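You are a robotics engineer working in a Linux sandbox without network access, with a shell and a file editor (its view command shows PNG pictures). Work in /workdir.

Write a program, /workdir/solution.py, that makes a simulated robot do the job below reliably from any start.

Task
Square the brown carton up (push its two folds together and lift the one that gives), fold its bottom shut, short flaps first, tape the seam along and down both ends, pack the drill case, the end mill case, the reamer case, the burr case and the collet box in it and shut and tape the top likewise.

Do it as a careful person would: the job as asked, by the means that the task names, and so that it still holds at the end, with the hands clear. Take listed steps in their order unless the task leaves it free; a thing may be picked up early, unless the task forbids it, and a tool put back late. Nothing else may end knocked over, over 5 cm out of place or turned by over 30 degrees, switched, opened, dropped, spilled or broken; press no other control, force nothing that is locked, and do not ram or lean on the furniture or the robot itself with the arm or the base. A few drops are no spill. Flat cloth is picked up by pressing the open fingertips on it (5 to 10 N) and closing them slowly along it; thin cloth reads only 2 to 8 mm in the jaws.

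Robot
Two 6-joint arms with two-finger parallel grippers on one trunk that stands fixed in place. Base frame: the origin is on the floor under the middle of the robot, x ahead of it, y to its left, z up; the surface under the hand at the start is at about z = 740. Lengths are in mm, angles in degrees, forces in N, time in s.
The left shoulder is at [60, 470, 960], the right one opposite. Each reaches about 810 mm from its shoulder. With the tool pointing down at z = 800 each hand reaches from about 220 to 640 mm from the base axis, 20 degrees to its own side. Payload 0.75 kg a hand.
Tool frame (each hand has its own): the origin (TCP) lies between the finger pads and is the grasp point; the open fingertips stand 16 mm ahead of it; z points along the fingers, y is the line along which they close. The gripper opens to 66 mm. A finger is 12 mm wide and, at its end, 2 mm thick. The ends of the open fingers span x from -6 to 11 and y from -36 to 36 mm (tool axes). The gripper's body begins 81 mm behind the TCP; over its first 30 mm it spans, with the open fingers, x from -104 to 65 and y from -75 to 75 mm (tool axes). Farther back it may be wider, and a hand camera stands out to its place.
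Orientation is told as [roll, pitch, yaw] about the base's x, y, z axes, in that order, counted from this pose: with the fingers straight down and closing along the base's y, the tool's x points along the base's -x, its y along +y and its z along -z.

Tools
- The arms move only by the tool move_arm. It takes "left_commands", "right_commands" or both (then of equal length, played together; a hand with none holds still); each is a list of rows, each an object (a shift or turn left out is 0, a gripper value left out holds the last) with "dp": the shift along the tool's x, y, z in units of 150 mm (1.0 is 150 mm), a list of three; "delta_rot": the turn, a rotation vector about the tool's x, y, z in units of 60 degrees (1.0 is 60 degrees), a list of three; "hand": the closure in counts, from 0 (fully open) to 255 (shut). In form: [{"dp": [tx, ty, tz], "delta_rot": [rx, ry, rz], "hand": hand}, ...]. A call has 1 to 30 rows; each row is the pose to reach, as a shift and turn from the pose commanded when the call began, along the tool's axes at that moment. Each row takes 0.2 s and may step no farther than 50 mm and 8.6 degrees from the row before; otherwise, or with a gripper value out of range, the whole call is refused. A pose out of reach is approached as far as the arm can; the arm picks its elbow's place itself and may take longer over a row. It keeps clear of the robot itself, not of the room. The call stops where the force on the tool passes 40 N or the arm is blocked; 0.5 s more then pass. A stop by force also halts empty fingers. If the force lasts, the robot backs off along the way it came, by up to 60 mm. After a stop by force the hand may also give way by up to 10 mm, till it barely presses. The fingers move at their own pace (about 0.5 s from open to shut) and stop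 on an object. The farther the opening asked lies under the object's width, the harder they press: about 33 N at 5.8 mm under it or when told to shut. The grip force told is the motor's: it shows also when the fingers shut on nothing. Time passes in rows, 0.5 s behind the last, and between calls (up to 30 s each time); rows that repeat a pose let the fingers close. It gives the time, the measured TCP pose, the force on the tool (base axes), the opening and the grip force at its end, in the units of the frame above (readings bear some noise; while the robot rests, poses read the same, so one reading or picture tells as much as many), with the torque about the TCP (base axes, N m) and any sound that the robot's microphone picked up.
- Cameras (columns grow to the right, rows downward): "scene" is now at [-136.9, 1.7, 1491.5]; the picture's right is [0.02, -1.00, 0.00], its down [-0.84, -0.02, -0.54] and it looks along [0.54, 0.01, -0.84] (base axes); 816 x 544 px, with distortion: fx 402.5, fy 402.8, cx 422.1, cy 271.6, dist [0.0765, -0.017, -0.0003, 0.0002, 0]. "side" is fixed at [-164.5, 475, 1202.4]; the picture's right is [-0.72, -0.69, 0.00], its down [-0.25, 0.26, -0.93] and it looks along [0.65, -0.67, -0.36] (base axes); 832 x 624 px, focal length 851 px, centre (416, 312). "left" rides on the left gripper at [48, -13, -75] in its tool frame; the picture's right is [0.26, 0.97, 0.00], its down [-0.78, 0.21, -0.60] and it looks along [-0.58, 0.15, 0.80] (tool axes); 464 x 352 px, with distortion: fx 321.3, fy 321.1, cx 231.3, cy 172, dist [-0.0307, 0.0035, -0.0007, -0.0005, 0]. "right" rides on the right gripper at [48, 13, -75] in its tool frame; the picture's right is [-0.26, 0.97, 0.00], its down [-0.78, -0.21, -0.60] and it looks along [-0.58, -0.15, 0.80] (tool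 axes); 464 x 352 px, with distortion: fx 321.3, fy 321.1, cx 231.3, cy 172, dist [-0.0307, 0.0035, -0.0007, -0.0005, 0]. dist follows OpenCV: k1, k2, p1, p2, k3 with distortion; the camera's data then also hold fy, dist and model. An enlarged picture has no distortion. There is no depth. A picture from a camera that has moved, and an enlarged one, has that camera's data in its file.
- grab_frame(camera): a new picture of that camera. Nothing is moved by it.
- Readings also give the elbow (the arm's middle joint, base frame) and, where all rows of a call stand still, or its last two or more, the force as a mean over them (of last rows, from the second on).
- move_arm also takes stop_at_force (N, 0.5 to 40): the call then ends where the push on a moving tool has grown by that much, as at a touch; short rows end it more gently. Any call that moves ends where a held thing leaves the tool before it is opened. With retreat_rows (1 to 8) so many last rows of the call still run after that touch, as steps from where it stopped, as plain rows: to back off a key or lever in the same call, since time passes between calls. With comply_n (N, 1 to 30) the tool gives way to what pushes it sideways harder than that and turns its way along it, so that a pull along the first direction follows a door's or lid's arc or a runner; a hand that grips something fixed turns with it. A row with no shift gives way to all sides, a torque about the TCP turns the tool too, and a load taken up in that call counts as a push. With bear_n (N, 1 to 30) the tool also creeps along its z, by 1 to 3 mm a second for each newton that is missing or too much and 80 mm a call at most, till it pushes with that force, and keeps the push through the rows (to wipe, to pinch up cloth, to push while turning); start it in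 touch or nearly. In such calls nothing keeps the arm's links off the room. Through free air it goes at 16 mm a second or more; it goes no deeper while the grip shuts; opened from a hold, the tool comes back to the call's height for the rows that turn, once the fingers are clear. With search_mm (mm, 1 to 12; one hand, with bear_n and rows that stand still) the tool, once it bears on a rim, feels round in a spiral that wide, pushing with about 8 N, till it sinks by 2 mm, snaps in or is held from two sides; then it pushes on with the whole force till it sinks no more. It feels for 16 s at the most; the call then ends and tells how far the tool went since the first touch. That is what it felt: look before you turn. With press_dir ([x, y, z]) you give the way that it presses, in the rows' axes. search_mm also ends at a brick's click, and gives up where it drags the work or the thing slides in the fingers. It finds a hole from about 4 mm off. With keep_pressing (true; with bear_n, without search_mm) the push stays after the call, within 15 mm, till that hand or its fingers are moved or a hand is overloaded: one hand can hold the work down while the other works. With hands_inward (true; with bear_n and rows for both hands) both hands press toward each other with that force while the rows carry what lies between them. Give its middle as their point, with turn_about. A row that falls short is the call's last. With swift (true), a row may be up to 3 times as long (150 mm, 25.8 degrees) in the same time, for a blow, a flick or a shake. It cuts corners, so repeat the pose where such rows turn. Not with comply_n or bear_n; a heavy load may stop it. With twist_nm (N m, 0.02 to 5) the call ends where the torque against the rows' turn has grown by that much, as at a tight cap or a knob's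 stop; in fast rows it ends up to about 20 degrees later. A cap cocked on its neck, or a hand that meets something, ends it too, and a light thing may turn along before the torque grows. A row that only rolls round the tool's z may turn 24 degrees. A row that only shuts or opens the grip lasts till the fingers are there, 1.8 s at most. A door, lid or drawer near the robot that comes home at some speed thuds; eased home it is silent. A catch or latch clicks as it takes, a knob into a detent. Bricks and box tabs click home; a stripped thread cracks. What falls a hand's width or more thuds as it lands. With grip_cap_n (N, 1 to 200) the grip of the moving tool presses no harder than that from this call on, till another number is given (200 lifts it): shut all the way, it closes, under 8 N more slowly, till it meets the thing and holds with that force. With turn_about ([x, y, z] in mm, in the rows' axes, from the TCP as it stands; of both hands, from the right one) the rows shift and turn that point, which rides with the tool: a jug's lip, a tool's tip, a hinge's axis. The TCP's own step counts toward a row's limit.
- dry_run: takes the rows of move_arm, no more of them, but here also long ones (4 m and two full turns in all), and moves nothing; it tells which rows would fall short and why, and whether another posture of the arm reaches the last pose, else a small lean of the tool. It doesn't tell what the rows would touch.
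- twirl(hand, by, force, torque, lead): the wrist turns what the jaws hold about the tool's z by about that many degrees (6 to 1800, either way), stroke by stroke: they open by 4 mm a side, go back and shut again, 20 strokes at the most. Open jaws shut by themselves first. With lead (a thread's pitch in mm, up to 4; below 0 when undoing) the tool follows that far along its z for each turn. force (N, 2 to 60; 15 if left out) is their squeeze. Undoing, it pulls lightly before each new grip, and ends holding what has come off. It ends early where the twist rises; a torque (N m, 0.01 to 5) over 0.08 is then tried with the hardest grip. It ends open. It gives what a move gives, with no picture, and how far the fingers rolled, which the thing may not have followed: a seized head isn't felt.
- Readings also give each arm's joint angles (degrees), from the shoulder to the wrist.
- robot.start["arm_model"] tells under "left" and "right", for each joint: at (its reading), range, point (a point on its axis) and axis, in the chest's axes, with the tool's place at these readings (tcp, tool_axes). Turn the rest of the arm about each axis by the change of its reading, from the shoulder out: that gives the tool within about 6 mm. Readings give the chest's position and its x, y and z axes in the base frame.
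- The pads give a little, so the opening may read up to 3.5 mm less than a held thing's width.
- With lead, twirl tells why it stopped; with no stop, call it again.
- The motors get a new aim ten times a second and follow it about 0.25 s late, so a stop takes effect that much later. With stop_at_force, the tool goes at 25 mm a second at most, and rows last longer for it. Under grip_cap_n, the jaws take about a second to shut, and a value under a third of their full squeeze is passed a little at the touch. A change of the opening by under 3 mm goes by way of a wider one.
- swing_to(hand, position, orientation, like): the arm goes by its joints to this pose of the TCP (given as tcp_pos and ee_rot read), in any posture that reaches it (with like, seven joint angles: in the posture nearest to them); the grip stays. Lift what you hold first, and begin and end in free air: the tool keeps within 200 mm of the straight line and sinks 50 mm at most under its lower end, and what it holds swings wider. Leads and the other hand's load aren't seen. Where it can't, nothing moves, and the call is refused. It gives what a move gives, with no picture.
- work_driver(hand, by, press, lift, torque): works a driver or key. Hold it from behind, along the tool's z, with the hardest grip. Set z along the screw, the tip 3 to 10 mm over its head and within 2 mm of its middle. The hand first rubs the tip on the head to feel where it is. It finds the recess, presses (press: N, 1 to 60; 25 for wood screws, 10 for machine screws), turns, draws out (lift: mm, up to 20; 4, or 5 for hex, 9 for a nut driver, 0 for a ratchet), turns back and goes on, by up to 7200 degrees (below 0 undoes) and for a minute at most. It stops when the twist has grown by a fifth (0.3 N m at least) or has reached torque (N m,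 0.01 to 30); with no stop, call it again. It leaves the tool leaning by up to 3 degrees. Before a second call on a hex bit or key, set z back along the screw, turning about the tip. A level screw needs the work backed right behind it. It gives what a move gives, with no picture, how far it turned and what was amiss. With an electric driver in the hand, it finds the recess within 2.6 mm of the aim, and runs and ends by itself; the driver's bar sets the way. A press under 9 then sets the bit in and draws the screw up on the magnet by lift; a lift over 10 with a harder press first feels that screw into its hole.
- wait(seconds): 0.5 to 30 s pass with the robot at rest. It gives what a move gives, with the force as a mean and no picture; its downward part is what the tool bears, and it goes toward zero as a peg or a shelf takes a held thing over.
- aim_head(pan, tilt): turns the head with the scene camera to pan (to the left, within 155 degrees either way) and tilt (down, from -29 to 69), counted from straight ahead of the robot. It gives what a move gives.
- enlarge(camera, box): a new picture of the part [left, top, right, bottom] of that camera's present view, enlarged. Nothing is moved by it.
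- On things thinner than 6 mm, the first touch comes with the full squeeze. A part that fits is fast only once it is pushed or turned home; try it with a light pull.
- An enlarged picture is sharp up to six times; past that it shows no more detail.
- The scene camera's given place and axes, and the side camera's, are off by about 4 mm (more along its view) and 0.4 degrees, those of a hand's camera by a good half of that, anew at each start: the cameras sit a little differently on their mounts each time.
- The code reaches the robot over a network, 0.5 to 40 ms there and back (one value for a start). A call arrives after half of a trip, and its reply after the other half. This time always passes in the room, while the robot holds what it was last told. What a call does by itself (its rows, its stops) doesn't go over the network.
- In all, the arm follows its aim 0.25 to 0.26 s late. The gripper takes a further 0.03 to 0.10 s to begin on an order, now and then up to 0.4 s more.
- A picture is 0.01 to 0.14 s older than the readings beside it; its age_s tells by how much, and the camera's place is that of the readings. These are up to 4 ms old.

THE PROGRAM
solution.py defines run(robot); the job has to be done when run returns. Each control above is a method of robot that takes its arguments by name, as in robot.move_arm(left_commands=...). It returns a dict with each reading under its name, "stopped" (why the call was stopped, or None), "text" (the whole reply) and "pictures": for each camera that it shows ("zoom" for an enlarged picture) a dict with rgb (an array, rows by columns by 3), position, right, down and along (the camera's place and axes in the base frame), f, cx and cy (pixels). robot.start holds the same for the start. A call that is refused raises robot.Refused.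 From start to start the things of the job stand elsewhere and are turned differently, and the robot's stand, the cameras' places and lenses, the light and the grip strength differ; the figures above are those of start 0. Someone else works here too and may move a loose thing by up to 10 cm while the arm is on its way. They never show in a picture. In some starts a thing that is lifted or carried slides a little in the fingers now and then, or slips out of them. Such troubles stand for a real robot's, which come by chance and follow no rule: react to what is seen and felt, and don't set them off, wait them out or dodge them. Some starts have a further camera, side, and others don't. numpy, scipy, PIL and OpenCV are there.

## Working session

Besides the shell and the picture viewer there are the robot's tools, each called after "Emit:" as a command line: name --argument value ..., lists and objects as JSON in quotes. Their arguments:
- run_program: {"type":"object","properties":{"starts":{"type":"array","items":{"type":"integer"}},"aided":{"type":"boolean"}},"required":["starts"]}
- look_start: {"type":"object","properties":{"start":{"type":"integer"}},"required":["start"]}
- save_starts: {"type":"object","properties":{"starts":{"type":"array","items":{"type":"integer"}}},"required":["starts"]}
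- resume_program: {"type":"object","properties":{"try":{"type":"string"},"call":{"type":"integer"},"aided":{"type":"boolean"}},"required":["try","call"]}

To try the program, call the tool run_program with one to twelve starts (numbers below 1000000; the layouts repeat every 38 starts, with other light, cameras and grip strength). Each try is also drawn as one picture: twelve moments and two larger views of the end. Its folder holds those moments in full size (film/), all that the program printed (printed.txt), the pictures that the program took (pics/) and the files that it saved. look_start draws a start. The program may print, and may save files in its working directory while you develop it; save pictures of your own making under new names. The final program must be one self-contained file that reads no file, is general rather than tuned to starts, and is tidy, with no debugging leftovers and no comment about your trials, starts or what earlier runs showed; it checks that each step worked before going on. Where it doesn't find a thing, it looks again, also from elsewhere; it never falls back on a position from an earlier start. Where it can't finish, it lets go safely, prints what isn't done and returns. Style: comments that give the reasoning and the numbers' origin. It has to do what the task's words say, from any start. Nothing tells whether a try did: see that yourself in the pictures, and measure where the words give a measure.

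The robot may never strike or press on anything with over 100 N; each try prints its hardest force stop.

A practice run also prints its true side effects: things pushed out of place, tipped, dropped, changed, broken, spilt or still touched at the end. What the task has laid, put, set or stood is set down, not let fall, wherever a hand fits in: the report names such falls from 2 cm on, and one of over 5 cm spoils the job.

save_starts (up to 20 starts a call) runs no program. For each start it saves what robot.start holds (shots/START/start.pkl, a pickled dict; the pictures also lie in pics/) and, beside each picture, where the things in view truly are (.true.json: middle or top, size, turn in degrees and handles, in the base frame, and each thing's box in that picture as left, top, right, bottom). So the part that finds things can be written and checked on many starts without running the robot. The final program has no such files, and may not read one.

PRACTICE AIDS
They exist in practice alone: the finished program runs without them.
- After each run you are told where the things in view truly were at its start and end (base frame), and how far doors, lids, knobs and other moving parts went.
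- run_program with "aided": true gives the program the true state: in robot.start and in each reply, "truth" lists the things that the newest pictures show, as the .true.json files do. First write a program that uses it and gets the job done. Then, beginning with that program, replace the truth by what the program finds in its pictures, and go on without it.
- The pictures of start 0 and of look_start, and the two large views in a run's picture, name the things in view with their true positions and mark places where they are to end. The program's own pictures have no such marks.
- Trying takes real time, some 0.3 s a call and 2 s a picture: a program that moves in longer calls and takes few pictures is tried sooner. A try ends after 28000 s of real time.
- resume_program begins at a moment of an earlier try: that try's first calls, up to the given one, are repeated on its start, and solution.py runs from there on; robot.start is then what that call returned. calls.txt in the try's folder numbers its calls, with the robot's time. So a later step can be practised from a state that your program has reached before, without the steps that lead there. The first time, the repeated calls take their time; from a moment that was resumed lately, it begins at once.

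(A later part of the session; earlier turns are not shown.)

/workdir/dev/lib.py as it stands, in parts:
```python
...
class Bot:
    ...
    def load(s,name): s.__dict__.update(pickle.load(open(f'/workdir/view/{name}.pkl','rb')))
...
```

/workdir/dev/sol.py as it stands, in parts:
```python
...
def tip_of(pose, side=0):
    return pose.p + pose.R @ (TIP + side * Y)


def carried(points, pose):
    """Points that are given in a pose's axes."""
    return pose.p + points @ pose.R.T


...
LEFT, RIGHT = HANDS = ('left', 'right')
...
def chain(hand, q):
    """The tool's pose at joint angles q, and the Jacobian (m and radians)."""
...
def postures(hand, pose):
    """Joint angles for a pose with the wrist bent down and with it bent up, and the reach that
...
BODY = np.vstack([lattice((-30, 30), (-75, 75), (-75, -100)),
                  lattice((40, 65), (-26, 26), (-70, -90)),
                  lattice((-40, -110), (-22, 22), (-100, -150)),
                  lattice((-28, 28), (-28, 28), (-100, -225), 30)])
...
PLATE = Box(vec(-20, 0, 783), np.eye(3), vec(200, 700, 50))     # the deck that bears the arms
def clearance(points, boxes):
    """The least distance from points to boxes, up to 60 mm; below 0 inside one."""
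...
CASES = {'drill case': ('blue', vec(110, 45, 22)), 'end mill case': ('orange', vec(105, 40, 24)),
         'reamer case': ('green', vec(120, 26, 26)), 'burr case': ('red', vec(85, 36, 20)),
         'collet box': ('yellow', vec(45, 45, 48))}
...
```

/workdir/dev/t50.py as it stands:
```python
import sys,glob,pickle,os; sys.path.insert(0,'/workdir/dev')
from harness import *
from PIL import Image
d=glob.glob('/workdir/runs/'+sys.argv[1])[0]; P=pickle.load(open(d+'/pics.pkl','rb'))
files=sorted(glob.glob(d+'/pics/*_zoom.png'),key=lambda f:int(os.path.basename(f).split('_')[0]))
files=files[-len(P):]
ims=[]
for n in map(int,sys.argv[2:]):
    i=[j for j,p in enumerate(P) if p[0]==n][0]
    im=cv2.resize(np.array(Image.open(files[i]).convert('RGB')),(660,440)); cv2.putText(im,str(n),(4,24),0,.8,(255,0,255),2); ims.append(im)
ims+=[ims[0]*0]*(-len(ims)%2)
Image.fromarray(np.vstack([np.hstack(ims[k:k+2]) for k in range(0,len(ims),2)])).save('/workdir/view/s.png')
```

```bash
cd /workdir/dev; cat ../runs/112_start140/log.txt | cut -c1-250 | grep -v "^    "; python3 - <<'EOF'
from harness import *
P=pickle.load(open('../runs/112_start140/pics.pkl','rb'))
for n,cam,now,q in P:
    if n>40:
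        c=now.get('collet box')
        print(n,c and {k:v for k,v in c.items() if k in('centre','yaw','tilt','size')}, q and tip_of(chain(LEFT,q[LEFT])[0]))
EOF
python3 t50.py 112_start140 97 109 120 129
```

```text
== [50] 0 look over the table t=117 cpu=9 heard 
  at clear_table:1926 > improve:1913 > f:101 > pick:1848 > check_held:1856
Trying to make room: the collet box is not squarely in the jaws (0.0 mm).
== [67] TROUBLE t=145 cpu=12 heard 
  [85] picked end mill case left (np.float64(0.0), np.float64(-20.0), np.float64(0.0), np.float64(0.0)) [319.2 188.9  55.8   0. ] true [322.0, 185.0, 752.0] w 39.6 sunk -1.7
  [103] picked collet box left (np.int64(0), np.int64(0), np.int64(0), np.int64(0)) [371.7 127.5  84.2   0. ] true [375.0, 123.0, 764.0] w 44.5 sunk -1.6
  at clear_table:1926 > improve:1914 > set_down:1877 > lower:1867
Trying to make room: the left hand is caught on something above its place.
== [109] TROUBLE t=220 cpu=21 heard 
Withdrawing: the left hand is caught on something above its place.
== [120] TROUBLE t=243 cpu=21 heard 
Withdrawing: the left hand is caught on something above its place.
== [129] TROUBLE t=259 cpu=21 heard 
== [130] FAILED t=259 cpu=21 heard 
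42 {'centre': [451.0, 97.0, 764.0], 'size': [45.0, 45.0, 48.0], 'yaw': -91.0, 'tilt': 0} [ 385.1  222.4 1159.2]
43 {'centre': [451.0, 97.0, 764.0], 'size': [45.0, 45.0, 48.0], 'yaw': -91.0, 'tilt': 0} [ 385.1  222.4 1159.2]
44 {'centre': [451.0, 97.0, 764.0], 'size': [45.0, 45.0, 48.0], 'yaw': -91.0, 'tilt': 0} [ 385.1  222.4 1159.2]
45 {'centre': [451.0, 97.0, 764.0], 'size': [45.0, 45.0, 48.0], 'yaw': -91.0, 'tilt': 0} [ 385.1  222.4 1159.2]
46 {'centre': [451.0, 97.0, 764.0], 'size': [45.0, 45.0, 48.0], 'yaw': -91.0, 'tilt': 0} [ 385.1  222.4 1159.2]
47 {'centre': [451.0, 97.0, 764.0], 'size': [45.0, 45.0, 48.0], 'yaw': -91.0, 'tilt': 0} [ 385.1  222.4 1159.2]
48 {'centre': [451.0, 97.0, 764.0], 'size': [45.0, 45.0, 48.0], 'yaw': -91.0, 'tilt': 0} [ 385.1  222.4 1159.2]
49 {'centre': [451.0, 97.0, 764.0], 'size': [45.0, 45.0, 48.0], 'yaw': -91.0, 'tilt': 0} [ 385.1  222.4 1159.2]
50 {'centre': [451.0, 97.0, 764.0], 'size': [45.0, 45.0, 48.0], 'yaw': -91.0, 'tilt': 0} [ 385.1  222.4 1159.2]
51 {'centre': [451.0, 97.0, 764.0], 'size': [45.0, 45.0, 48.0], 'yaw': -91.0, 'tilt': 0} [ 385.1  222.4 1159.2]
52 {'centre': [451.0, 97.0, 764.0], 'size': [45.0, 45.0, 48.0], 'yaw': -91.0, 'tilt': 0} [ 385.1  222.4 1159.2]
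53 {'centre': [451.0, 97.0, 764.0], 'size': [45.0, 45.0, 48.0], 'yaw': -91.0, 'tilt': 0} [ 385.1  222.4 1159.2]
54 {'centre': [451.0, 97.0, 764.0], 'size': [45.0, 45.0, 48.0], 'yaw': -91.0, 'tilt': 0} [ 385.1  222.4 1159.2]
55 {'centre': [451.0, 97.0, 764.0], 'size': [45.0, 45.0, 48.0], 'yaw': -91.0, 'tilt': 0} [ 385.1  222.4 1159.2]
61 {'centre': [451.0, 97.0, 764.0], 'size': [45.0, 45.0, 48.0], 'yaw': -91.0, 'tilt': 0} [439.6  61.8 845.2]
67 {'centre': [375.0, 123.0, 764.0], 'size': [45.0, 45.0, 48.0], 'yaw': -96.0, 'tilt': 0} [447.7  98.6 756.1]
72 {'centre': [375.0, 123.0, 764.0], 'size': [45.0, 45.0, 48.0], 'yaw': -96.0, 'tilt': 0} [ 360.9  354.4 1079.1]
73 {'centre': [375.0, 123.0, 764.0], 'size': [45.0, 45.0, 48.0], 'yaw': -96.0, 'tilt': 0} [ 360.9  354.4 1079.1]
74 {'centre': [375.0, 123.0, 764.0], 'size': [45.0, 45.0, 48.0], 'yaw': -96.0, 'tilt': 0} [ 360.9  354.4 1079.1]
75 {'centre': [375.0, 123.0, 764.0], 'size': [45.0, 45.0, 48.0], 'yaw': -96.0, 'tilt': 0} [ 360.9  354.4 1079.1]
76 {'centre': [375.0, 123.0, 764.0], 'size': [45.0, 45.0, 48.0], 'yaw': -96.0, 'tilt': 0} [ 360.9  354.4 1079.1]
79 {'centre': [375.0, 123.0, 764.0], 'size': [45.0, 45.0, 48.0], 'yaw': -96.0, 'tilt': 0} [288.9 157.  836.2]
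93 {'centre': [375.0, 123.0, 764.0], 'size': [45.0, 45.0, 48.0], 'yaw': -96.0, 'tilt': 0} [ 403.6  417.1 1085.4]
97 {'centre': [375.0, 123.0, 764.0], 'size': [45.0, 45.0, 48.0], 'yaw': -96.0, 'tilt': 0} [360.5  87.  838.8]
109 {'centre': [508.0, 124.0, 764.0], 'size': [45.0, 45.0, 48.0], 'yaw': 90.0, 'tilt': 0} [509.2 121.7 784. ]
120 {'centre': [378.0, 119.0, 764.0], 'size': [45.0, 45.0, 48.0], 'yaw': -97.0, 'tilt': 0} [378.5 119.  782.7]
129 {'centre': [377.0, 120.0, 764.0], 'size': [45.0, 45.0, 48.0], 'yaw': -96.0, 'tilt': 0} [377.2 119.7 782.3]
130 {'centre': [377.0, 120.0, 764.0], 'size': [45.0, 45.0, 48.0], 'yaw': -96.0, 'tilt': 0} [377.2 119.7 782.3]
```

View /workdir/view/s.png

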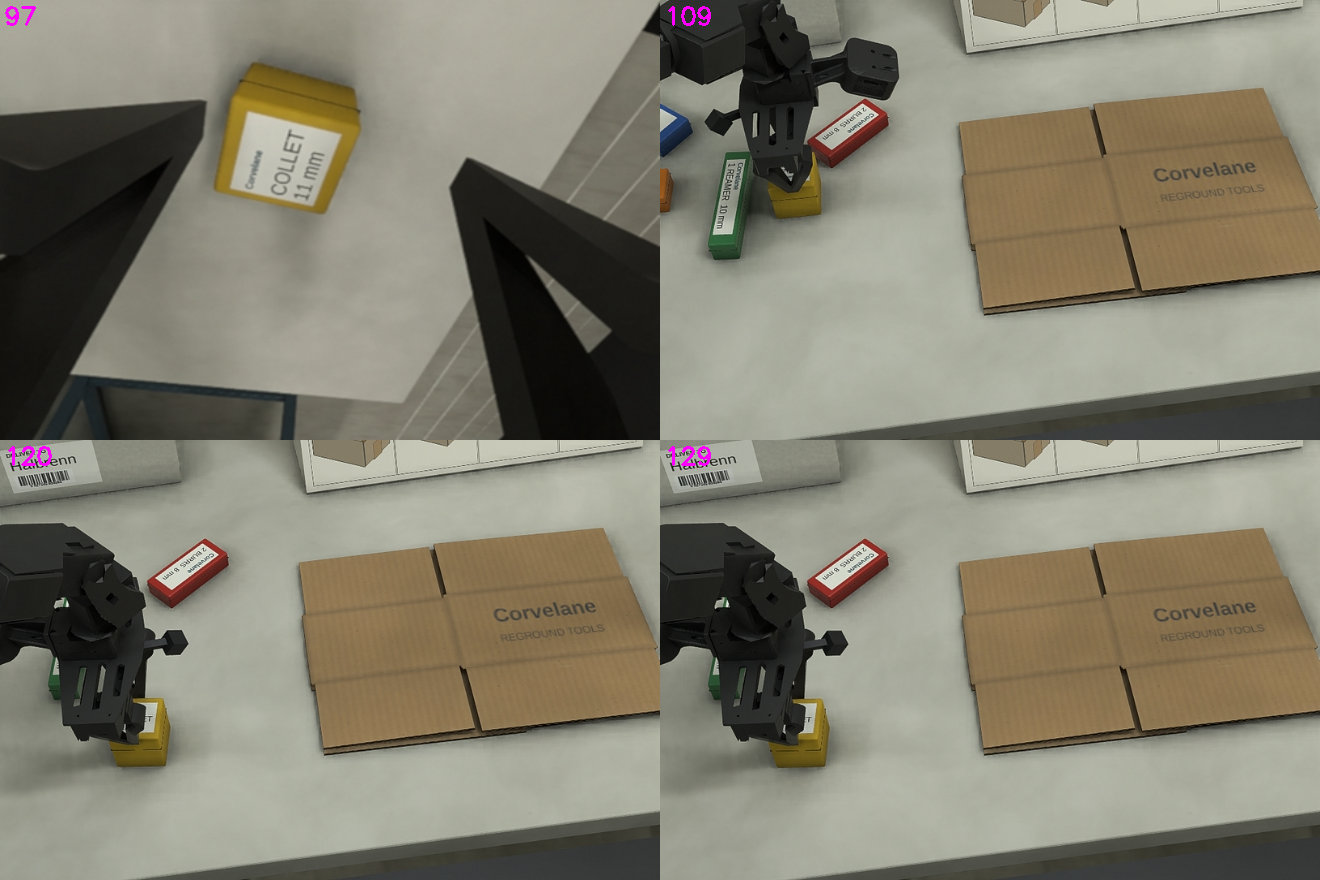

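```bash
cd /workdir/dev; cat ../runs/112_start141/log.txt ../runs/112_start142/log.txt | cut -c1-250 | grep -v "^    " | grep -v "^\[" | head -42; cat t57.py; python3 - <<'EOF'
from harness import *
for s,lo,hi in (('141',100,160),('142',100,135)):
  P=pickle.load(open(f'../runs/112_start{s}/pics.pkl','rb'))
  for n,cam,now,q in P:
    if lo<n<hi:
        p=chain(LEFT,q[LEFT])[0]
        print(n,[(k[:4],v['centre'],v['yaw']) for k,v in now.items() if k in CASES], tip_of(p),q[LEFT],'%.1f'%clearance(carried(BODY,p),[PLATE]), '%.0f'%postures(LEFT,p)[1])
EOF
python3 t50.py 112_start141 119 137
```

```text
== [50] 0 look over the table t=118 cpu=9 heard 
  at clear_table:1926 > improve:1913 > f:101 > pick:1848 > check_held:1856
Trying to make room: the burr case is not squarely in the jaws (0.0 mm).
== [67] TROUBLE t=148 cpu=13 heard 
  [85] picked end mill case left (np.float64(0.0), np.float64(0.0), np.float64(0.0), np.float64(0.0)) [380.6  43.   -4.5   0. ] true [385.0, 46.0, 752.0] w 39.7 sunk 1.0
  [103] picked reamer case left (np.float64(0.0), np.float64(-20.0), np.float64(0.0), np.float64(0.0)) [546.1  38.2 149.2   0. ] true [549.0, 44.0, 753.0] w 25.6 sunk 0.2
  [118] NOTE left hand out of reach, approached as far as the arm can: row 8 (row 8: the arm would meet the robot's body; short by 5. None
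  at clear_table:1926 > improve:1913 > f:101 > pick:1841 > move:381
Trying to make room: a pose was out of reach.
== [119] TROUBLE t=236 cpu=21 heard 
  [136] NOTE left hand out of reach, approached as far as the arm can: row 7 (row 7: the arm would meet the robot's body; short by 4. None
  at clear_table:1926 > improve:1913 > f:101 > pick:1841 > move:381
Trying to make room: a pose was out of reach.
== [137] TROUBLE t=264 cpu=25 heard 
  [153] NOTE left hand out of reach, approached as far as the arm can: row 7 (row 7: the arm would meet the robot's body; short by 5. None
  at clear_table:1926 > improve:1913 > f:101 > pick:1841 > move:381
Trying to make room: a pose was out of reach.
== [154] TROUBLE t=290 cpu=30 heard 
== [155] FAILED t=290 cpu=30 heard 
== [50] 0 look over the table t=118 cpu=10 heard 
  [67] picked end mill case left (np.float64(180.0), np.float64(-10.0), np.float64(0.0), np.float64(0.0)) [361.1  95.9  84.7   0. ] true [360.0, 99.0, 752.0] w 39.6 sunk -0.1
  [85] picked burr case left (np.float64(0.0), np.float64(0.0), np.float64(0.0), np.float64(0.0)) [480.9  64.7 106.5   0. ] true [477.0, 71.0, 750.0] w 35.3 sunk -0.2
  [104] picked collet box left (np.int64(0), np.int64(0), np.int64(0), np.int64(0)) [292.4 -53.2  25.3   0. ] true [291.0, -50.0, 764.0] w 44.9 sunk -0.2
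  [122] NOTE  stopped in row 6 (left hand): the force on the tool passed its limit at 40 N (the readings are from 
  at clear_table:1926 > improve:1913 > f:101 > pick:1850 > move:381
Trying to make room: stopped in row 6 (left hand): the force on the tool passed its limit at 40 N (the readings are from after the stop); the commanded pose is now the measured one.
== [123] TROUBLE t=253 cpu=21 heard 
  [151] picked drill case left (np.float64(180.0), np.float64(30.0), np.float64(0.0), np.float64(0.0)) [ 410.6 -103.9  153.1    0. ] true [411.0, -98.0, 751.0] w 44.5 sunk -2.1
  [172] picked reamer case right (np.float64(180.0), np.float64(-10.0), np.float64(12.0), np.float64(24.0)) [ 610.2 -120.6   98.7    0. ] true [611.0, -116.0, 753.0] w 26.0 sunk -2.9
== [182] 1 make room t=362 cpu=27 heard 
  [218] fold gave True 6.5
== [226] 2 square the carton up t=468 cpu=30 heard 
== [242] 3 stand it bottom up t=504 cpu=31 heard 
  [267] NOTE  stopped in row 1 (left hand): the held thing left the tool; the commanded pose is now the measured o
  [275] fold_short_flaps [337.0, -160.0, 864.0] -41.0 90 fbf=0 ftf=0.2 rbf=105.3 rw=87.3 m21
  [300] fold_long_flaps [348.0, -164.0, 864.0] -35.0 90 bbf=90.5 bw=90.8 fbf=90.5 ftf=0.1 lbf=94.1 ltf=0 lw=89.2 rbf=94 rw=89.2 m19
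  [314] grip [-57.9 -17.5  -2.9] 50
  [353] strip whole True
  [355] NOTE heard: snap None
== [374] 4 fold and tape its bottom t=756 cpu=47 heard  ripheard: ripheard: ripheard: ripheard: rip, ripheard: snap
== [392] 5 turn it over t=804 cpu=50 heard 
== [413] 6 spread its flaps t=841 cpu=53 heard 
from t26 import *
import glob,re
runs={}
for f in sorted(glob.glob('../runs/*/ck0.pkl')): runs[int(re.search(r'start(\d+)',f).group(1))%38]=f.split('/')[2]
for lay,run in sorted(runs.items()):
    try:
        job=pickle.load(open(f'../runs/{run}/ck0.pkl','rb'))[2]; L=job.layout
        fixed=[PLATE]+gun_boxes(job.gun)+L.table.behind()
        L=Layout(L.table,fixed,traffic(plan_drag(job.flat,fixed),job.gun),L.cases)
        L.carton=[Box(vec(*job.flat[:2],740),rot(Z,job.flat[2]),vec(175,123,12))]
        print(lay,run,play(L),flush=True)
    except Exception as e: print(lay,run,'ERR',repr(e),flush=True)
111 [('dril', [468.0, 291.0, 751.0], 106.0), ('end ', [562.0, 315.0, 752.0], 91.0), ('ream', [397.0, 254.0, 753.0], -91.0), ('burr', [521.0, 165.0, 750.0], -111.0), ('coll', [283.0, -54.0, 764.0], 76.0)] [ 425.   411.7 1098.2] [ 18.6 -14.4 100.  -16.8  71.3 -39.3] 60.0 173
115 [('dril', [468.0, 291.0, 751.0], 106.0), ('end ', [562.0, 315.0, 752.0], 91.0), ('ream', [397.0, 254.0, 753.0], -91.0), ('burr', [521.0, 165.0, 750.0], -111.0), ('coll', [283.0, -54.0, 764.0], 76.0)] [326.8 -52.9 839.7] [  66.4   48.6   53.4   -9.2   71.2 -122.4] 60.0 40
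119 [('dril', [468.0, 291.0, 751.0], 106.0), ('end ', [562.0, 315.0, 752.0], 91.0), ('ream', [397.0, 254.0, 753.0], -91.0), ('burr', [521.0, 165.0, 750.0], -111.0), ('coll', [283.0, -54.0, 764.0], 76.0)] [284.  -55.9 744.9] [  70.7   53.8   62.4  -11.    58.3 -115.2] 3.9 59
124 [('dril', [468.0, 291.0, 751.0], 106.0), ('end ', [562.0, 315.0, 752.0], 91.0), ('ream', [397.0, 254.0, 753.0], -91.0), ('burr', [521.0, 165.0, 750.0], -111.0), ('coll', [283.0, -54.0, 764.0], 76.0)] [ 386.9  403.7 1078.7] [  18.7  -15.2  101.6  -10.7   79.9 -117.6] 60.0 179
125 [('dril', [468.0, 291.0, 751.0], 106.0), ('end ', [562.0, 315.0, 752.0], 91.0), ('ream', [397.0, 254.0, 753.0], -91.0), ('burr', [521.0, 165.0, 750.0], -111.0), ('coll', [283.0, -54.0, 764.0], 76.0)] [ 386.9  403.7 1078.7] [  18.7  -15.2  101.6  -10.7   79.9 -117.6] 60.0 179
126 [('dril', [468.0, 291.0, 751.0], 106.0), ('end ', [562.0, 315.0, 752.0], 91.0), ('ream', [397.0, 254.0, 753.0], -91.0), ('burr', [521.0, 165.0, 750.0], -111.0), ('coll', [283.0, -54.0, 764.0], 76.0)] [ 386.9  403.7 1078.7] [  18.7  -15.2  101.6  -10.7   79.9 -117.6] 60.0 179
127 [('dril', [468.0, 291.0, 751.0], 106.0), ('end ', [562.0, 315.0, 752.0], 91.0), ('ream', [397.0, 254.0, 753.0], -91.0), ('burr', [521.0, 165.0, 750.0], -111.0), ('coll', [283.0, -54.0, 764.0], 76.0)] [ 386.9  403.7 1078.7] [  18.7  -15.2  101.6  -10.7   79.9 -117.6] 60.0 179
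128 [('dril', [468.0, 291.0, 751.0], 106.0), ('end ', [562.0, 315.0, 752.0], 91.0), ('ream', [397.0, 254.0, 753.0], -91.0), ('burr', [521.0, 165.0, 750.0], -111.0), ('coll', [283.0, -54.0, 764.0], 76.0)] [ 386.9  403.7 1078.7] [  18.7  -15.2  101.6  -10.7   79.9 -117.6] 60.0 179
133 [('dril', [468.0, 291.0, 751.0], 106.0), ('end ', [562.0, 315.0, 752.0], 91.0), ('ream', [397.0, 254.0, 753.0], -91.0), ('burr', [521.0, 165.0, 750.0], -111.0), ('coll', [283.0, -54.0, 764.0], 76.0)] [321.7 -49.6 845.7] [  66.9   47.    55.3   -9.7   71.1 -122.1] 60.0 44
137 [('dril', [468.0, 291.0, 751.0], 106.0), ('end ', [562.0, 315.0, 752.0], 91.0), ('ream', [397.0, 254.0, 753.0], -91.0), ('burr', [521.0, 165.0, 750.0], -111.0), ('coll', [283.0, -54.0, 764.0], 76.0)] [284.9 -54.2 744.7] [  70.5   53.7   62.6  -10.8   58.4 -116.2] 4.4 60
141 [('dril', [468.0, 291.0, 751.0], 106.0), ('end ', [562.0, 315.0, 752.0], 91.0), ('ream', [397.0, 254.0, 753.0], -91.0), ('burr', [521.0, 165.0, 750.0], -111.0), ('coll', [283.0, -53.0, 764.0], 75.0)] [ 387.8  401.  1080.3] [  19.3  -14.6  100.7  -11.    80.7 -117.8] 60.0 175
142 [('dril', [468.0, 291.0, 751.0], 106.0), ('end ', [562.0, 315.0, 752.0], 91.0), ('ream', [397.0, 254.0, 753.0], -91.0), ('burr', [521.0, 165.0, 750.0], -111.0), ('coll', [283.0, -53.0, 764.0], 75.0)] [ 387.8  401.  1080.3] [  19.3  -14.6  100.7  -11.    80.7 -117.8] 60.0 175
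143 [('dril', [468.0, 291.0, 751.0], 106.0), ('end ', [562.0, 315.0, 752.0], 91.0), ('ream', [397.0, 254.0, 753.0], -91.0), ('burr', [521.0, 165.0, 750.0], -111.0), ('coll', [283.0, -53.0, 764.0], 75.0)] [ 387.8  401.  1080.3] [  19.3  -14.6  100.7  -11.    80.7 -117.8] 60.0 175
144 [('dril', [468.0, 291.0, 751.0], 106.0), ('end ', [562.0, 315.0, 752.0], 91.0), ('ream', [397.0, 254.0, 753.0], -91.0), ('burr', [521.0, 165.0, 750.0], -111.0), ('coll', [283.0, -53.0, 764.0], 75.0)] [ 387.8  401.  1080.3] [  19.3  -14.6  100.7  -11.    80.7 -117.8] 60.0 175
145 [('dril', [468.0, 291.0, 751.0], 106.0), ('end ', [562.0, 315.0, 752.0], 91.0), ('ream', [397.0, 254.0, 753.0], -91.0), ('burr', [521.0, 165.0, 750.0], -111.0), ('coll', [283.0, -53.0, 764.0], 75.0)] [ 387.8  401.  1080.3] [  19.3  -14.6  100.7  -11.    80.7 -117.8] 60.0 175
150 [('dril', [468.0, 291.0, 751.0], 106.0), ('end ', [562.0, 315.0, 752.0], 91.0), ('ream', [397.0, 254.0, 753.0], -91.0), ('burr', [521.0, 165.0, 750.0], -111.0), ('coll', [283.0, -53.0, 764.0], 75.0)] [323.5 -51.4 843.6] [  66.8   47.6   54.6   -9.7   71.  -122.3] 60.0 43
154 [('dril', [468.0, 291.0, 751.0], 106.0), ('end ', [562.0, 315.0, 752.0], 91.0), ('ream', [397.0, 254.0, 753.0], -91.0), ('burr', [521.0, 165.0, 750.0], -111.0), ('coll', [283.0, -53.0, 764.0], 75.0)] [284.1 -52.3 743. ] [  70.6   54.3   61.7  -10.9   59.8 -114.6] 3.3 58
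155 [('dril', [468.0, 291.0, 751.0], 106.0), ('end ', [562.0, 315.0, 752.0], 91.0), ('ream', [397.0, 254.0, 753.0], -91.0), ('burr', [521.0, 165.0, 750.0], -111.0), ('coll', [283.0, -53.0, 764.0], 75.0)] [284.1 -52.3 743. ] [  70.6   54.3   61.7  -10.9   59.8 -114.6] 3.3 58
112 [('dril', [409.0, -96.0, 751.0], -28.0), ('end ', [555.0, 169.0, 752.0], 90.0), ('ream', [611.0, -116.0, 753.0], 100.0), ('burr', [286.0, 181.0, 750.0], -90.0), ('coll', [479.0, 197.0, 764.0], -88.0)] [ 409.4  359.2 1091.9] [ 16.7 -14.5  99.7   2.3  71.3 -56.6] 60.0 171
116 [('dril', [409.0, -96.0, 751.0], -28.0), ('end ', [555.0, 169.0, 752.0], 90.0), ('ream', [611.0, -116.0, 753.0], 100.0), ('burr', [286.0, 181.0, 750.0], -90.0), ('coll', [479.0, 197.0, 764.0], -88.0)] [363.5 -50.8 815.5] [ 65.7  44.9  68.7 -23.4  48.3  53.9] 60.0 74
123 [('dril', [396.0, -71.0, 755.0], -27.0), ('end ', [555.0, 169.0, 752.0], 90.0), ('ream', [611.0, -116.0, 753.0], 100.0), ('burr', [286.0, 181.0, 750.0], -90.0), ('coll', [479.0, 197.0, 764.0], -88.0)] [402.8 -59.2 743.8] [ 62.2  61.8  48.4 -19.   55.7  45. ] 60.0 31
```

View /workdir/view/s.png

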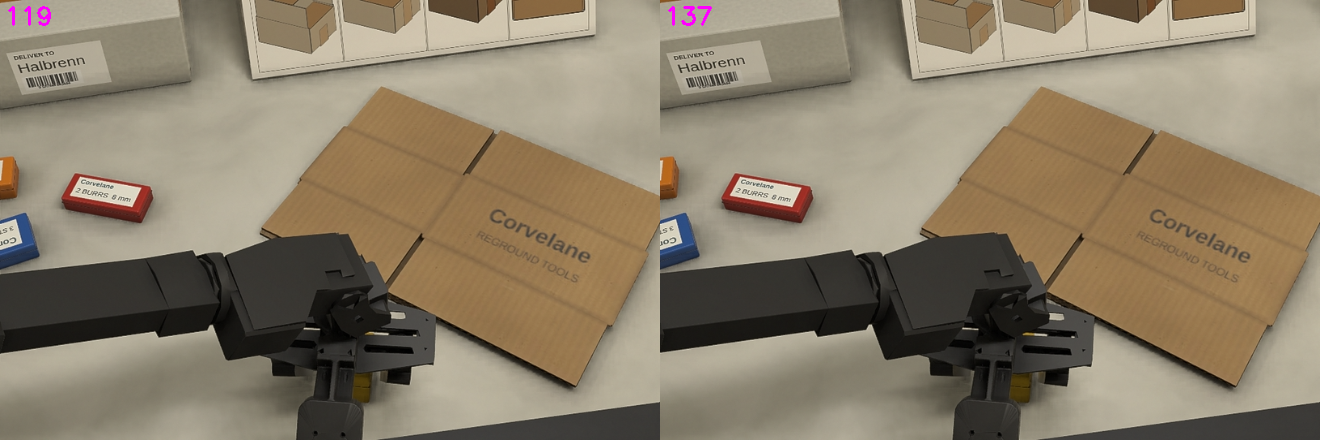

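```bash
cd /workdir/dev; mkdir -p ../bak/112; cp ../src/*.py ../bak/112/; cat t26.py t59.py; cat ed.py; cat ../src/d_eyes.py; nproc; ls
```

```text
from tv import *
from multiprocessing import Pool
def load(run):
    job=pickle.load(open(f'../runs/{run}/ck0.pkl','rb'))[2]; L=job.layout; L.parked=set(); L.carry=100
    things=[]; L.carton=[Box(vec(*job.flat[:2],740),rot(Z,job.flat[2]),vec(175,123,12))]
    L.fixed=[PLATE]+gun_boxes(job.gun)+L.table.behind(); return L
def play(L):
    out=[]
    for it in range(15):
        names=L.to_move()
        for n in names:
            m=L.parking(n)
            if m: L.cases[n]=m[2]; L.parked.add(n); out.append(f'{n[0]}{m[0][0].upper()}>'+','.join(str(int(v)) for v in m[2][:2])); break
        else:
            for n in names:
                d=not L.all_holds(n) and L.drawing_near(n)
                if d:
                    w=d[1][3].p-d[1][2].p; L.cases[n]=vec(*L.cases[n][:3])+w; out.append(f'DRAW {n[0]}{d[0][0]} lean {np.degrees(np.arccos(-d[1][0].R[2,2])):.0f} {w[:2]}'); break
            else: break
    return ' '.join(out)+''.join(f' [{n}:{"WAY" if L.in_the_way(n) else ""}{L.packable(n,L.cases[n]):.0f}]' for n in CASES if L.in_the_way(n) or L.packable(n,L.cases[n])<0)
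def one(a):
    run,ch=a; L=load(run); L.cases.update({k:vec(*v) for k,v in ch.items()}); t=time.time(); return f'{run} {ch} {play(L)} {time.time()-t:.0f}s'
if __name__=='__main__':
    print('\n'.join(Pool(2).map(one,[('075_start53',{}),('075_start54',{'burr case':(639,117,-94)}),('075_start66',{}),('075_start69',{}),('072_start45',{'burr case':(609,-13,-42)}),('072_start45',{'burr case':(650,0,90)}),('072_start45',{'burr case':(635,0,90)}),('072_start39',{}),('072_start61',{})],1)))
from harness import *
job=pickle.load(open('../runs/110_start127/ck9.pkl','rb'))[2]; L=job.layout; name='burr case'
print(L.cases, CASES[name], L.parked)
print('packing',L.packing(name,L.cases[name],job.carton))
print('holds',L.all_holds(name)); print('parking',L.parking(name)); print('draw',L.drawing_near(name))
size=CASES[name][1]; ends=placed(np.array([(k*(size[0]/2-16),0,size[2]) for k in (-1,1)]),L.cases[name]); obs=L.obstacles(name)
for hand in HANDS:
    point=min(ends,key=lambda e:np.linalg.norm(e-SHOULDER[hand]))
    for turn in (0,-25,25):
        way=65*heading(azimuth(SHOULDER[hand]-point)+turn)
        print(hand,turn,point,'room',clearance(footprint(name,L.cases[name])+way,obs))
    way=65*heading(azimuth(SHOULDER[hand]-point))
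    for lean in (38,44,48,55,62,70):
        path=drawing(hand,point,way,lean,0)
        print('  ',lean,[round(ease(hand,p,0,obs)) for p in path],'q5',[round(postures(hand,p)[0][0][4]) for p in path],'q4',[round(postures(hand,p)[0][0][3]) for p in path],'reach',[round(postures(hand,p)[1]) for p in path])
import subprocess
def sub(f,a,b):
    f='/workdir/src/'+f; s=open(f).read(); assert s.count(a)==1,(f,a,s.count(a)); open(f,'w').write(s.replace(a,b))
def between(f,a,b,new):
    """replace from marker a up to (not including) marker b"""
    f='/workdir/src/'+f; s=open(f).read(); assert s.count(a)==1,(f,a,s.count(a)); i=s.index(a); j=s.index(b,i+1) if b else len(s); open(f,'w').write(s[:i]+new+s[j:])
def build(): subprocess.run(['python3','/workdir/dev/build.py'],cwd='/workdir')
def dev(line): open('/workdir/solution.py','w').write("import sys; sys.path.insert(0,'/workdir/dev')\nfrom harness import *\n"+line+'\n')


# ---------------------------------------------------------------------------------------------
# Looking

# Pan and tilt of the head: the first shows the whole table, the others are for looking again.
HEAD = [(-8, 50), (12, 54), (-30, 48)]
WHOLE_TABLE = vec(450, -150, TABLE), 1500

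# Postures in which the head's camera sees both open fingers against the table: the place of the
# fingertips, the heading, lean and roll of `leaning`, and which way the wrist is bent. Of many
# such, these leave the least doubt about the joints' zeros (under 2 mm at the fingertips).
SHOWINGS = {LEFT: [(290, 110, 890, -40, 80, 30, 0), (430, 40, 880, -100, 40, 180, 0),
                   (280, 140, 880, -150, 30, -30, 0), (300, 140, 930, -110, 80, 60, 0),
                   (330, 20, 980, -40, 90, 60, 0), (390, 30, 840, -120, 40, 0, 1)],
            RIGHT: [(300, -440, 860, 60, 60, 0, 0), (350, -300, 980, 10, 90, 0, 0),
                    (280, -120, 940, 90, 80, 180, 0), (430, -140, 850, 60, 60, 0, 1),
                    (320, -370, 950, 60, 90, 120, 1), (430, -200, 850, 130, 30, -150, 1)]}

# How far the camera's place and axes (as told) and each arm's joint zeros (as measured) may be off.
DOUBT = np.r_[4, 4, 6, 0.4, 0.4, 0.4, [1, 0.5, 0.8, 2, 2, 2.5] * 2]


class Eyes:
    """The head's camera, brought into agreement with the arms, and the hands' cameras."""

    def __init__(self, motion):
        self.motion, self.mounting, self.white = motion, np.zeros(6), None
        self.head = self.whole = self.backdrop = None
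        self.sizes = {hand: motion.robot.start['pictures'][hand]['rgb'].shape[1::-1] for hand in HANDS}

    def aim(self, head):
        if head != self.head:
            self.motion.call('aim_head', pan=head[0], tilt=head[1])
            self.whole = self.motion.call('grab_frame', camera='scene')['pictures']['scene']
            self.head = head

    def view(self, point, width, head=HEAD[0]):
        """A picture from the head of about `width` mm round a point."""
        self.aim(head)
        whole = View(self.whole, vec(0, 0, 255))
        size = vec(*whole.shape[::-1])
        part = size * min(1, width * whole.scale(point) / size[0])
        corner = np.clip(whole.pixels(point)[0] - part / 2, 0, size - part)
        box = np.int32([*corner, *(corner + part)]).tolist()
        view = View(self.motion.call('enlarge', camera='scene', box=box)['pictures']['zoom'], self.white)
        self.white = view.white
        return view.remounted(self.mounting)

    def hand_view(self, hand):
        """A picture from a hand, placed where the hand truly is."""
        view = View(self.motion.call('enlarge', camera=hand, box=[0, 0, *self.sizes[hand]])['pictures']['zoom'])
        q = self.motion.joints(hand)
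        true, read = (chain(hand, angles)[0] for angles in (q, q - self.motion.arms[hand].zero))
        turn = true.R @ read.R.T
        view.position, view.frame = true.p + turn @ (view.position - read.p), turn @ view.frame
        return view

    def calibrate(self):
        """Show the fingers to the head's camera, and find the camera's error and the joints'
        zeros that put them where they were seen."""
        motion, sightings, empty = self.motion, [], self.view(*WHOLE_TABLE)
        for pair in zip(*SHOWINGS.values()):
            motion.travel({hand: postures(hand, tip_at(vec(x, y, z), leaning(heading(way), lean, roll)))[0][bent]
                           for hand, (x, y, z, way, lean, roll, bent) in zip(HANDS, pair)},
                          {LEFT: 66, RIGHT: 66})
            for hand in HANDS:
                view = self.view(tip_of(motion.pose(hand)), 300)
                sightings += [(hand, motion.joints(hand), view, side, pixel)
                              for side, pixel in find_tips(view, motion.pose(hand), empty).items()]
        motion.rest(*HANDS)

        def misses(errors):
            zeros, rows = dict(zip(HANDS, errors[6:].reshape(2, 6))), []
            for hand, q, view, side, pixel in sightings:
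                end = tip_of(chain(hand, q + zeros[hand])[0], side)
                rows.append((view.remounted(errors[:6]).pixels(end)[0] - pixel) / view.scale(end))
            return np.reshape(rows, (-1, 2))

        # A fingertip is found within about 1 mm; a wrong find loses its weight round by round.
        errors, weights = np.zeros(18), np.ones(len(sightings))
        for tolerance in (8, 4, 2.5, 2.5):
            errors = least_squares(lambda x: np.r_[(misses(x).T * weights).ravel(), x / DOUBT], errors).x
            weights = 1 / (1 + np.sum(misses(errors) ** 2, axis=1) / tolerance ** 2)
        for hand, zero in zip(HANDS, errors[6:].reshape(2, 6)):
            if sum(weight > 0.5 for weight, seen in zip(weights, sightings) if seen[0] == hand) < 6:
                raise Trouble(f'the {hand} fingers were not seen well enough to aim them')
            motion.set_zero(hand, zero)
        self.mounting = errors[:6]
        return misses(errors)

    def search(self, name, find, point, width):
        """Look near a point, then more widely and with the head turned elsewhere."""
        looks = [(point, width, HEAD[0]), (point, width + 300, HEAD[0])]
        looks += [(vec(450, y, TABLE), 800, head) for head in HEAD for y in (150, -200, -550)]
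        for look in looks:
            found = find(self.view(*look))
            if found is not None:
                return found
        raise Trouble(f'the {name} was not found')

    def map_table(self, things):
        """Map the table, and note the card-coloured drawings behind it."""
        view = self.view(*WHOLE_TABLE)
        card = np.uint8(view.coloured('card') > 0.2) & ~cv2.dilate(view.outline(*things), np.ones((15, 15)))
        self.backdrop = view, cv2.dilate(card, np.ones((5, 5)))
        return TableMap(view, things)

    def card(self, view):
        """Evidence for the carton alone: none from the drawings, the tape or the orange case."""
        evidence = view.evidence('card')
        doubtful = np.maximum(view.taken_over(*self.backdrop), ramp(view.strength, 0.5, 0.65))
        return np.float32(np.where(evidence > 0, evidence * (1 - doubtful), evidence))
2
__pycache__
build.py
col.py
crop.py
ds.py
ed.py
ev.py
ev2.py
fake.py
harness.py
hv.py
job.py
kin.py
l.sh
last.py
lib.py
m.sh
ortho.py
p.py
plan.py
q.py
q.sh
r.sh
sheet.py
sol.py
t1.py
t10.py
t11.py
t12.py
t2.py
t20.py
t21.py
t22.py
t23.py
t24.py
t25.py
t26.py
t27.py
t28.py
t29.py
t3.py
t30.py
t31.py
t32.py
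t33.py
t34.py
t35.py
t36.py
t37.py
t38.py
t4.py
t40.py
t41.py
t42.py
t43.py
t44.py
t45.py
t46.py
t47.py
t48.py
t49.py
t5.py
t50.py
t51.py
t52.py
t53.py
t54.py
t55.py
t56.py
t57.py
t57.txt
t58.py
t59.py
t6.py
t60.py
t7.py
t8.py
t9.py
te.py
tg.py
tg2.py
tg3.py
tgr.py
tt.py
tv.py
vis.py
x1.py
x2.py
x3.py
x4.py
zeros.pkl
```

```bash
cd /workdir/dev; cat fake.py; cat tv.py | head -30; grep -n "class TableMap" -A62 ../src/c_vision.py; grep -n "^CASES" -A6 ../src/c_vision.py; grep -n "class Carton" -A45 ../src/c_vision.py
```

```text
"""kinematic stand-in for the robot: checks reach of a dev script offline"""
import sys,pickle; sys.path.insert(0,'/workdir/dev')
import job
from lib import *
def check(frm,*fns):
    b=Bot.__new__(Bot); b.load(frm)
    def call(name,**k):
        b.n+=1
        for h in H:
            p,R=b.nom[h]; b.last=dict(b.last); b.last[h+'_tcp_pos']=p; b.last[h+'_ee_rot']=R2rpy(R); b.last[h+'_joint angles']=np.insert(b.qd[h],2,0)
        return {'stopped':None,'pictures':{'zoom':None,'left':None,'right':None,'scene':None},'text':''}
    b.call=call; b.angles=lambda:None
    for f in fns:
        if isinstance(f,tuple): job.boxpose=lambda b,f=f:f
        else: print('==',f.__name__); f(b)
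    return b
def up(z=863,th=79,sg=-1): return (job.HOME+(z-740)*Z,np.column_stack([-az(job.PSI),sg*Z,np.cross(-az(job.PSI),sg*Z)]),th)
import sys; sys.path.insert(0,'/workdir/dev')
from sol import *
import pickle,glob,json,time
np.set_printoptions(precision=1,suppress=True,linewidth=200)
def things(t): return {x['name']:x for x in (t['things'] if isinstance(t,dict) else t)} if t else {}
def undist(pic):
    K=np.array([[pic['f'],0,pic['cx']],[0,pic.get('fy',pic['f']),pic['cy']],[0,0,1]]); K2=np.array([[pic['f']*2,0,pic['cx']*2-400],[0,pic['f']*2,pic['cy']*2-300],[0,0,1]])
    mx,my=cv2.initUndistortRectifyMap(K,np.array(pic['dist']),None,K2,(900,600),cv2.CV_32FC1)
    o=dict(pic); o['rgb']=cv2.remap(pic['rgb'],mx,my,cv2.INTER_CUBIC); o['f']=K2[0,0]; o['cx']=K2[0,2]; o['cy']=K2[1,2]; return o
def alltruth(s):
    T={}
    for f in glob.glob(f'/workdir/shots/{s%38}/pics/*.true.json'): T.update(things(json.load(open(f))))
    return T
def flattruth(T):
    if 'brown carton' not in T: return np.full(3,np.nan)
    c=T['brown carton']; return vec(*(vec(*c['centre'])+75*heading(c['yaw']))[:2],c['yaw'])
if __name__=='__main__':
  for s in (5,15,16):
    o=pickle.load(open('runs/044_start%d/survey.pkl'%s,'rb')); T=alltruth(s); [T.update(things(x[2])) for x in o]; w=View(o[2][1]).white
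    for tag,pic,_,_ in o[1:4]:
        v=View(pic,w); t0=time.time(); out=[]
        for n in CASES:
            p=find_case(v,n)
            if p is not None: out.append((n[:4],np.r_[p[:2]-T[n]['centre'][:2],wrap(p[2]-T[n]['yaw'],90)]))
        p=find_flat(v); out.append(('flat',None if p is None else p-flattruth(T)))
        p=find_gun(v); g=T.get('blue tape gun'); out.append(('gun',None if p is None or g is None else p-vec(*g['centre'][:2],g['yaw'])))
        print(s,tag,'%.1fs'%(time.time()-t0),' '.join(f'{a}{b}' for a,b in out))
def draw(pic,v,groups,crop=None,size=(540,400)):
    im=pic['rgb'].copy(); k=1
    if crop is not None:
518:class TableMap:
519-    """Where the table is clear, in cells of 5 mm: the smooth, pale patch round the things of the
520-    job, and the places that these take up. It ends at the table's edges and at the dark lines
521-    under the leaflet and the parcels."""
522-    CELL, CORNER, SHAPE = 5.0, vec(200, -800), (120, 270)
523-
524-    def __init__(self, view, things):
525-        shade = cv2.GaussianBlur(np.log(view.level), (0, 0), 1.2)
526-        slope = np.hypot(*np.gradient(shade)) * view.scale(vec(450, 0, TABLE))     # for each mm
527-        clear = np.uint8((slope < 0.012) & (view.strength < 0.1) & (view.level > 0.6))
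528-        taken = cv2.dilate(view.outline(*things), np.ones((15, 15)))
529-        cells = np.dstack([*np.indices(self.SHAPE) * self.CELL, np.full(self.SHAPE, TABLE)])
530-        pixels = np.float32(view.pixels(cells.reshape(-1, 3) + np.r_[self.CORNER, 0]))
531-        clear, taken = (cv2.remap(mask, pixels.reshape(*self.SHAPE, 2), None, cv2.INTER_NEAREST)
532-                        for mask in (cv2.erode(clear, np.ones((3, 3))), taken))
533-        _, patches = cv2.connectedComponents(cv2.morphologyEx(clear, cv2.MORPH_OPEN, np.ones((4, 4))))
534-        around = np.bincount(patches[:70][cv2.dilate(taken, np.ones((9, 9)))[:70] > 0])
535-        table = np.isin(patches, np.flatnonzero(around[1:] > 20) + 1) | (taken > 0)
536-        self.table = cv2.morphologyEx(np.uint8(table), cv2.MORPH_CLOSE, np.ones((3, 3)))
537-
538-    def cells(self, points):
539-        cells = np.int32(np.round((points[:, :2] - self.CORNER) / self.CELL))
540-        return tuple(np.clip(cells, 0, np.subtract(self.SHAPE, 1)).T)
541-
542-    def room(self, passing):
543-        """For each cell, the distance to the end of the clear table or to what passes over it."""
544-        busy = np.zeros_like(self.table)
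545-        busy[self.cells(passing)] = 1
546-        free = self.table & ~cv2.morphologyEx(busy, cv2.MORPH_CLOSE, np.ones((9, 9)))
547-        return self.CELL * cv2.distanceTransform(free, cv2.DIST_L2, 5)
548-
549-    def behind(self):
550-        """Boxes for whatever stands behind the clear table: a parcel (95 mm high), or the
551-        leaflet (265 mm), which leans back."""
552-        boxes, table = [], cv2.morphologyEx(self.table, cv2.MORPH_CLOSE, np.ones((9, 1)))    # shadows
553-        for first in range(0, self.SHAPE[1], 6):
554-            depths = [68 + np.argmin(np.r_[column[68:], 0]) for column in table[:, first:first + 6].T
555-                      if column[:68].sum() > 40]
556-            if depths:
557-                x, y = self.CORNER + self.CELL * vec(np.median(depths), first + 2.5)
558-                boxes += [Box(vec(max(x, 560) + 200 + back, y, TABLE), np.eye(3), vec(200, 15, height))
559-                          for back, height in ((0, 95), (45, 265))]
560-        return boxes
140:CASES = {'drill case': ('blue', vec(110, 45, 22)), 'end mill case': ('orange', vec(105, 40, 24)),
141-         'reamer case': ('green', vec(120, 26, 26)), 'burr case': ('red', vec(85, 36, 20)),
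142-         'collet box': ('yellow', vec(45, 45, 48))}
143-
144-
145-def case_solids(name, roll):
146-    """A case that lies rolled about its length by 0, 90 or 180 degrees: its body, a little more
299:class Carton(namedtuple('Carton', 'x y yaw skew height flaps')):
300-    """The standing carton: its middle, the heading of `along`, how far the short walls are off
301-    square, the rim's height, and the upper flaps' angles inward from upright. These are in the
302-    order of `sides`: the short ones of the left and the right hand, the near and the far one."""
303-
304-    @property
305-    def rim(self):
306-        return vec(self.x, self.y, self.height)
307-
308-    @property
309-    def along(self):
310-        return heading(self.yaw)
311-
312-    @property
313-    def across(self):
314-        return heading(self.yaw + 90)
315-
316-    @property
317-    def sides(self):
318-        """For each wall: the middle of its top edge, half of that edge, and the way inward."""
319-        long, short = (LONG / 2 + 2) * self.along, (SHORT / 2 + 2) * heading(self.yaw + 90 + self.skew)
320-        ends = [(self.rim + k * long, short, -k * heading(self.yaw + self.skew)) for k in (1, -1)]
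321-        return ends + [(self.rim + k * short, long, -k * self.across) for k in (1, -1)]
322-
323-    def solids(self):
324-        middle, half, _ = self.sides[0]
325-        corners = [self.rim + 1.02 * (i * (middle - self.rim) + j * half) for i in (-1, 1) for j in (-1, 1)]
326-        body = np.vstack([corners, np.array(corners) + (TABLE - self.height) * Z])
327-        return [body] + [
328-            np.array([hinge + 0.98 * i * half + j * length * (Z * cos(angle) + inward * sin(angle))
329-                      for i in (-1, 1) for j in (0, 1)])
330-            for (hinge, half, inward), angle, length in zip(self.sides, self.flaps, FLAPS)]
331-
332-    def panels(self):
333-        """The four walls and their flaps, each as a corner and the two edges that leave it."""
334-        return np.array([(hinge - half, 2 * half, way)
335-                         for (hinge, half, inward), angle, length in zip(self.sides, self.flaps, FLAPS)
336-                         for way in ((TABLE - self.height) * Z, length * (Z * cos(angle) + inward * sin(angle)))])
337-
338-    def edges(self):
339-        """Ten pieces of each panel's edges: their middles, and their lengths as vectors."""
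340-        corner, a, b = self.panels().transpose(1, 0, 2)[:, :, None]
341-        shares = np.linspace(0.08, 0.92, 10)[:, None]
342-        lines = ((corner, a), (corner + b, a), (corner, b), (corner + a, b))
343-        return (np.hstack([start + shares * way for start, way in lines]).reshape(-1, 3),
344-                np.hstack([way / 10 + 0 * shares for _, way in lines]).reshape(-1, 3))
```

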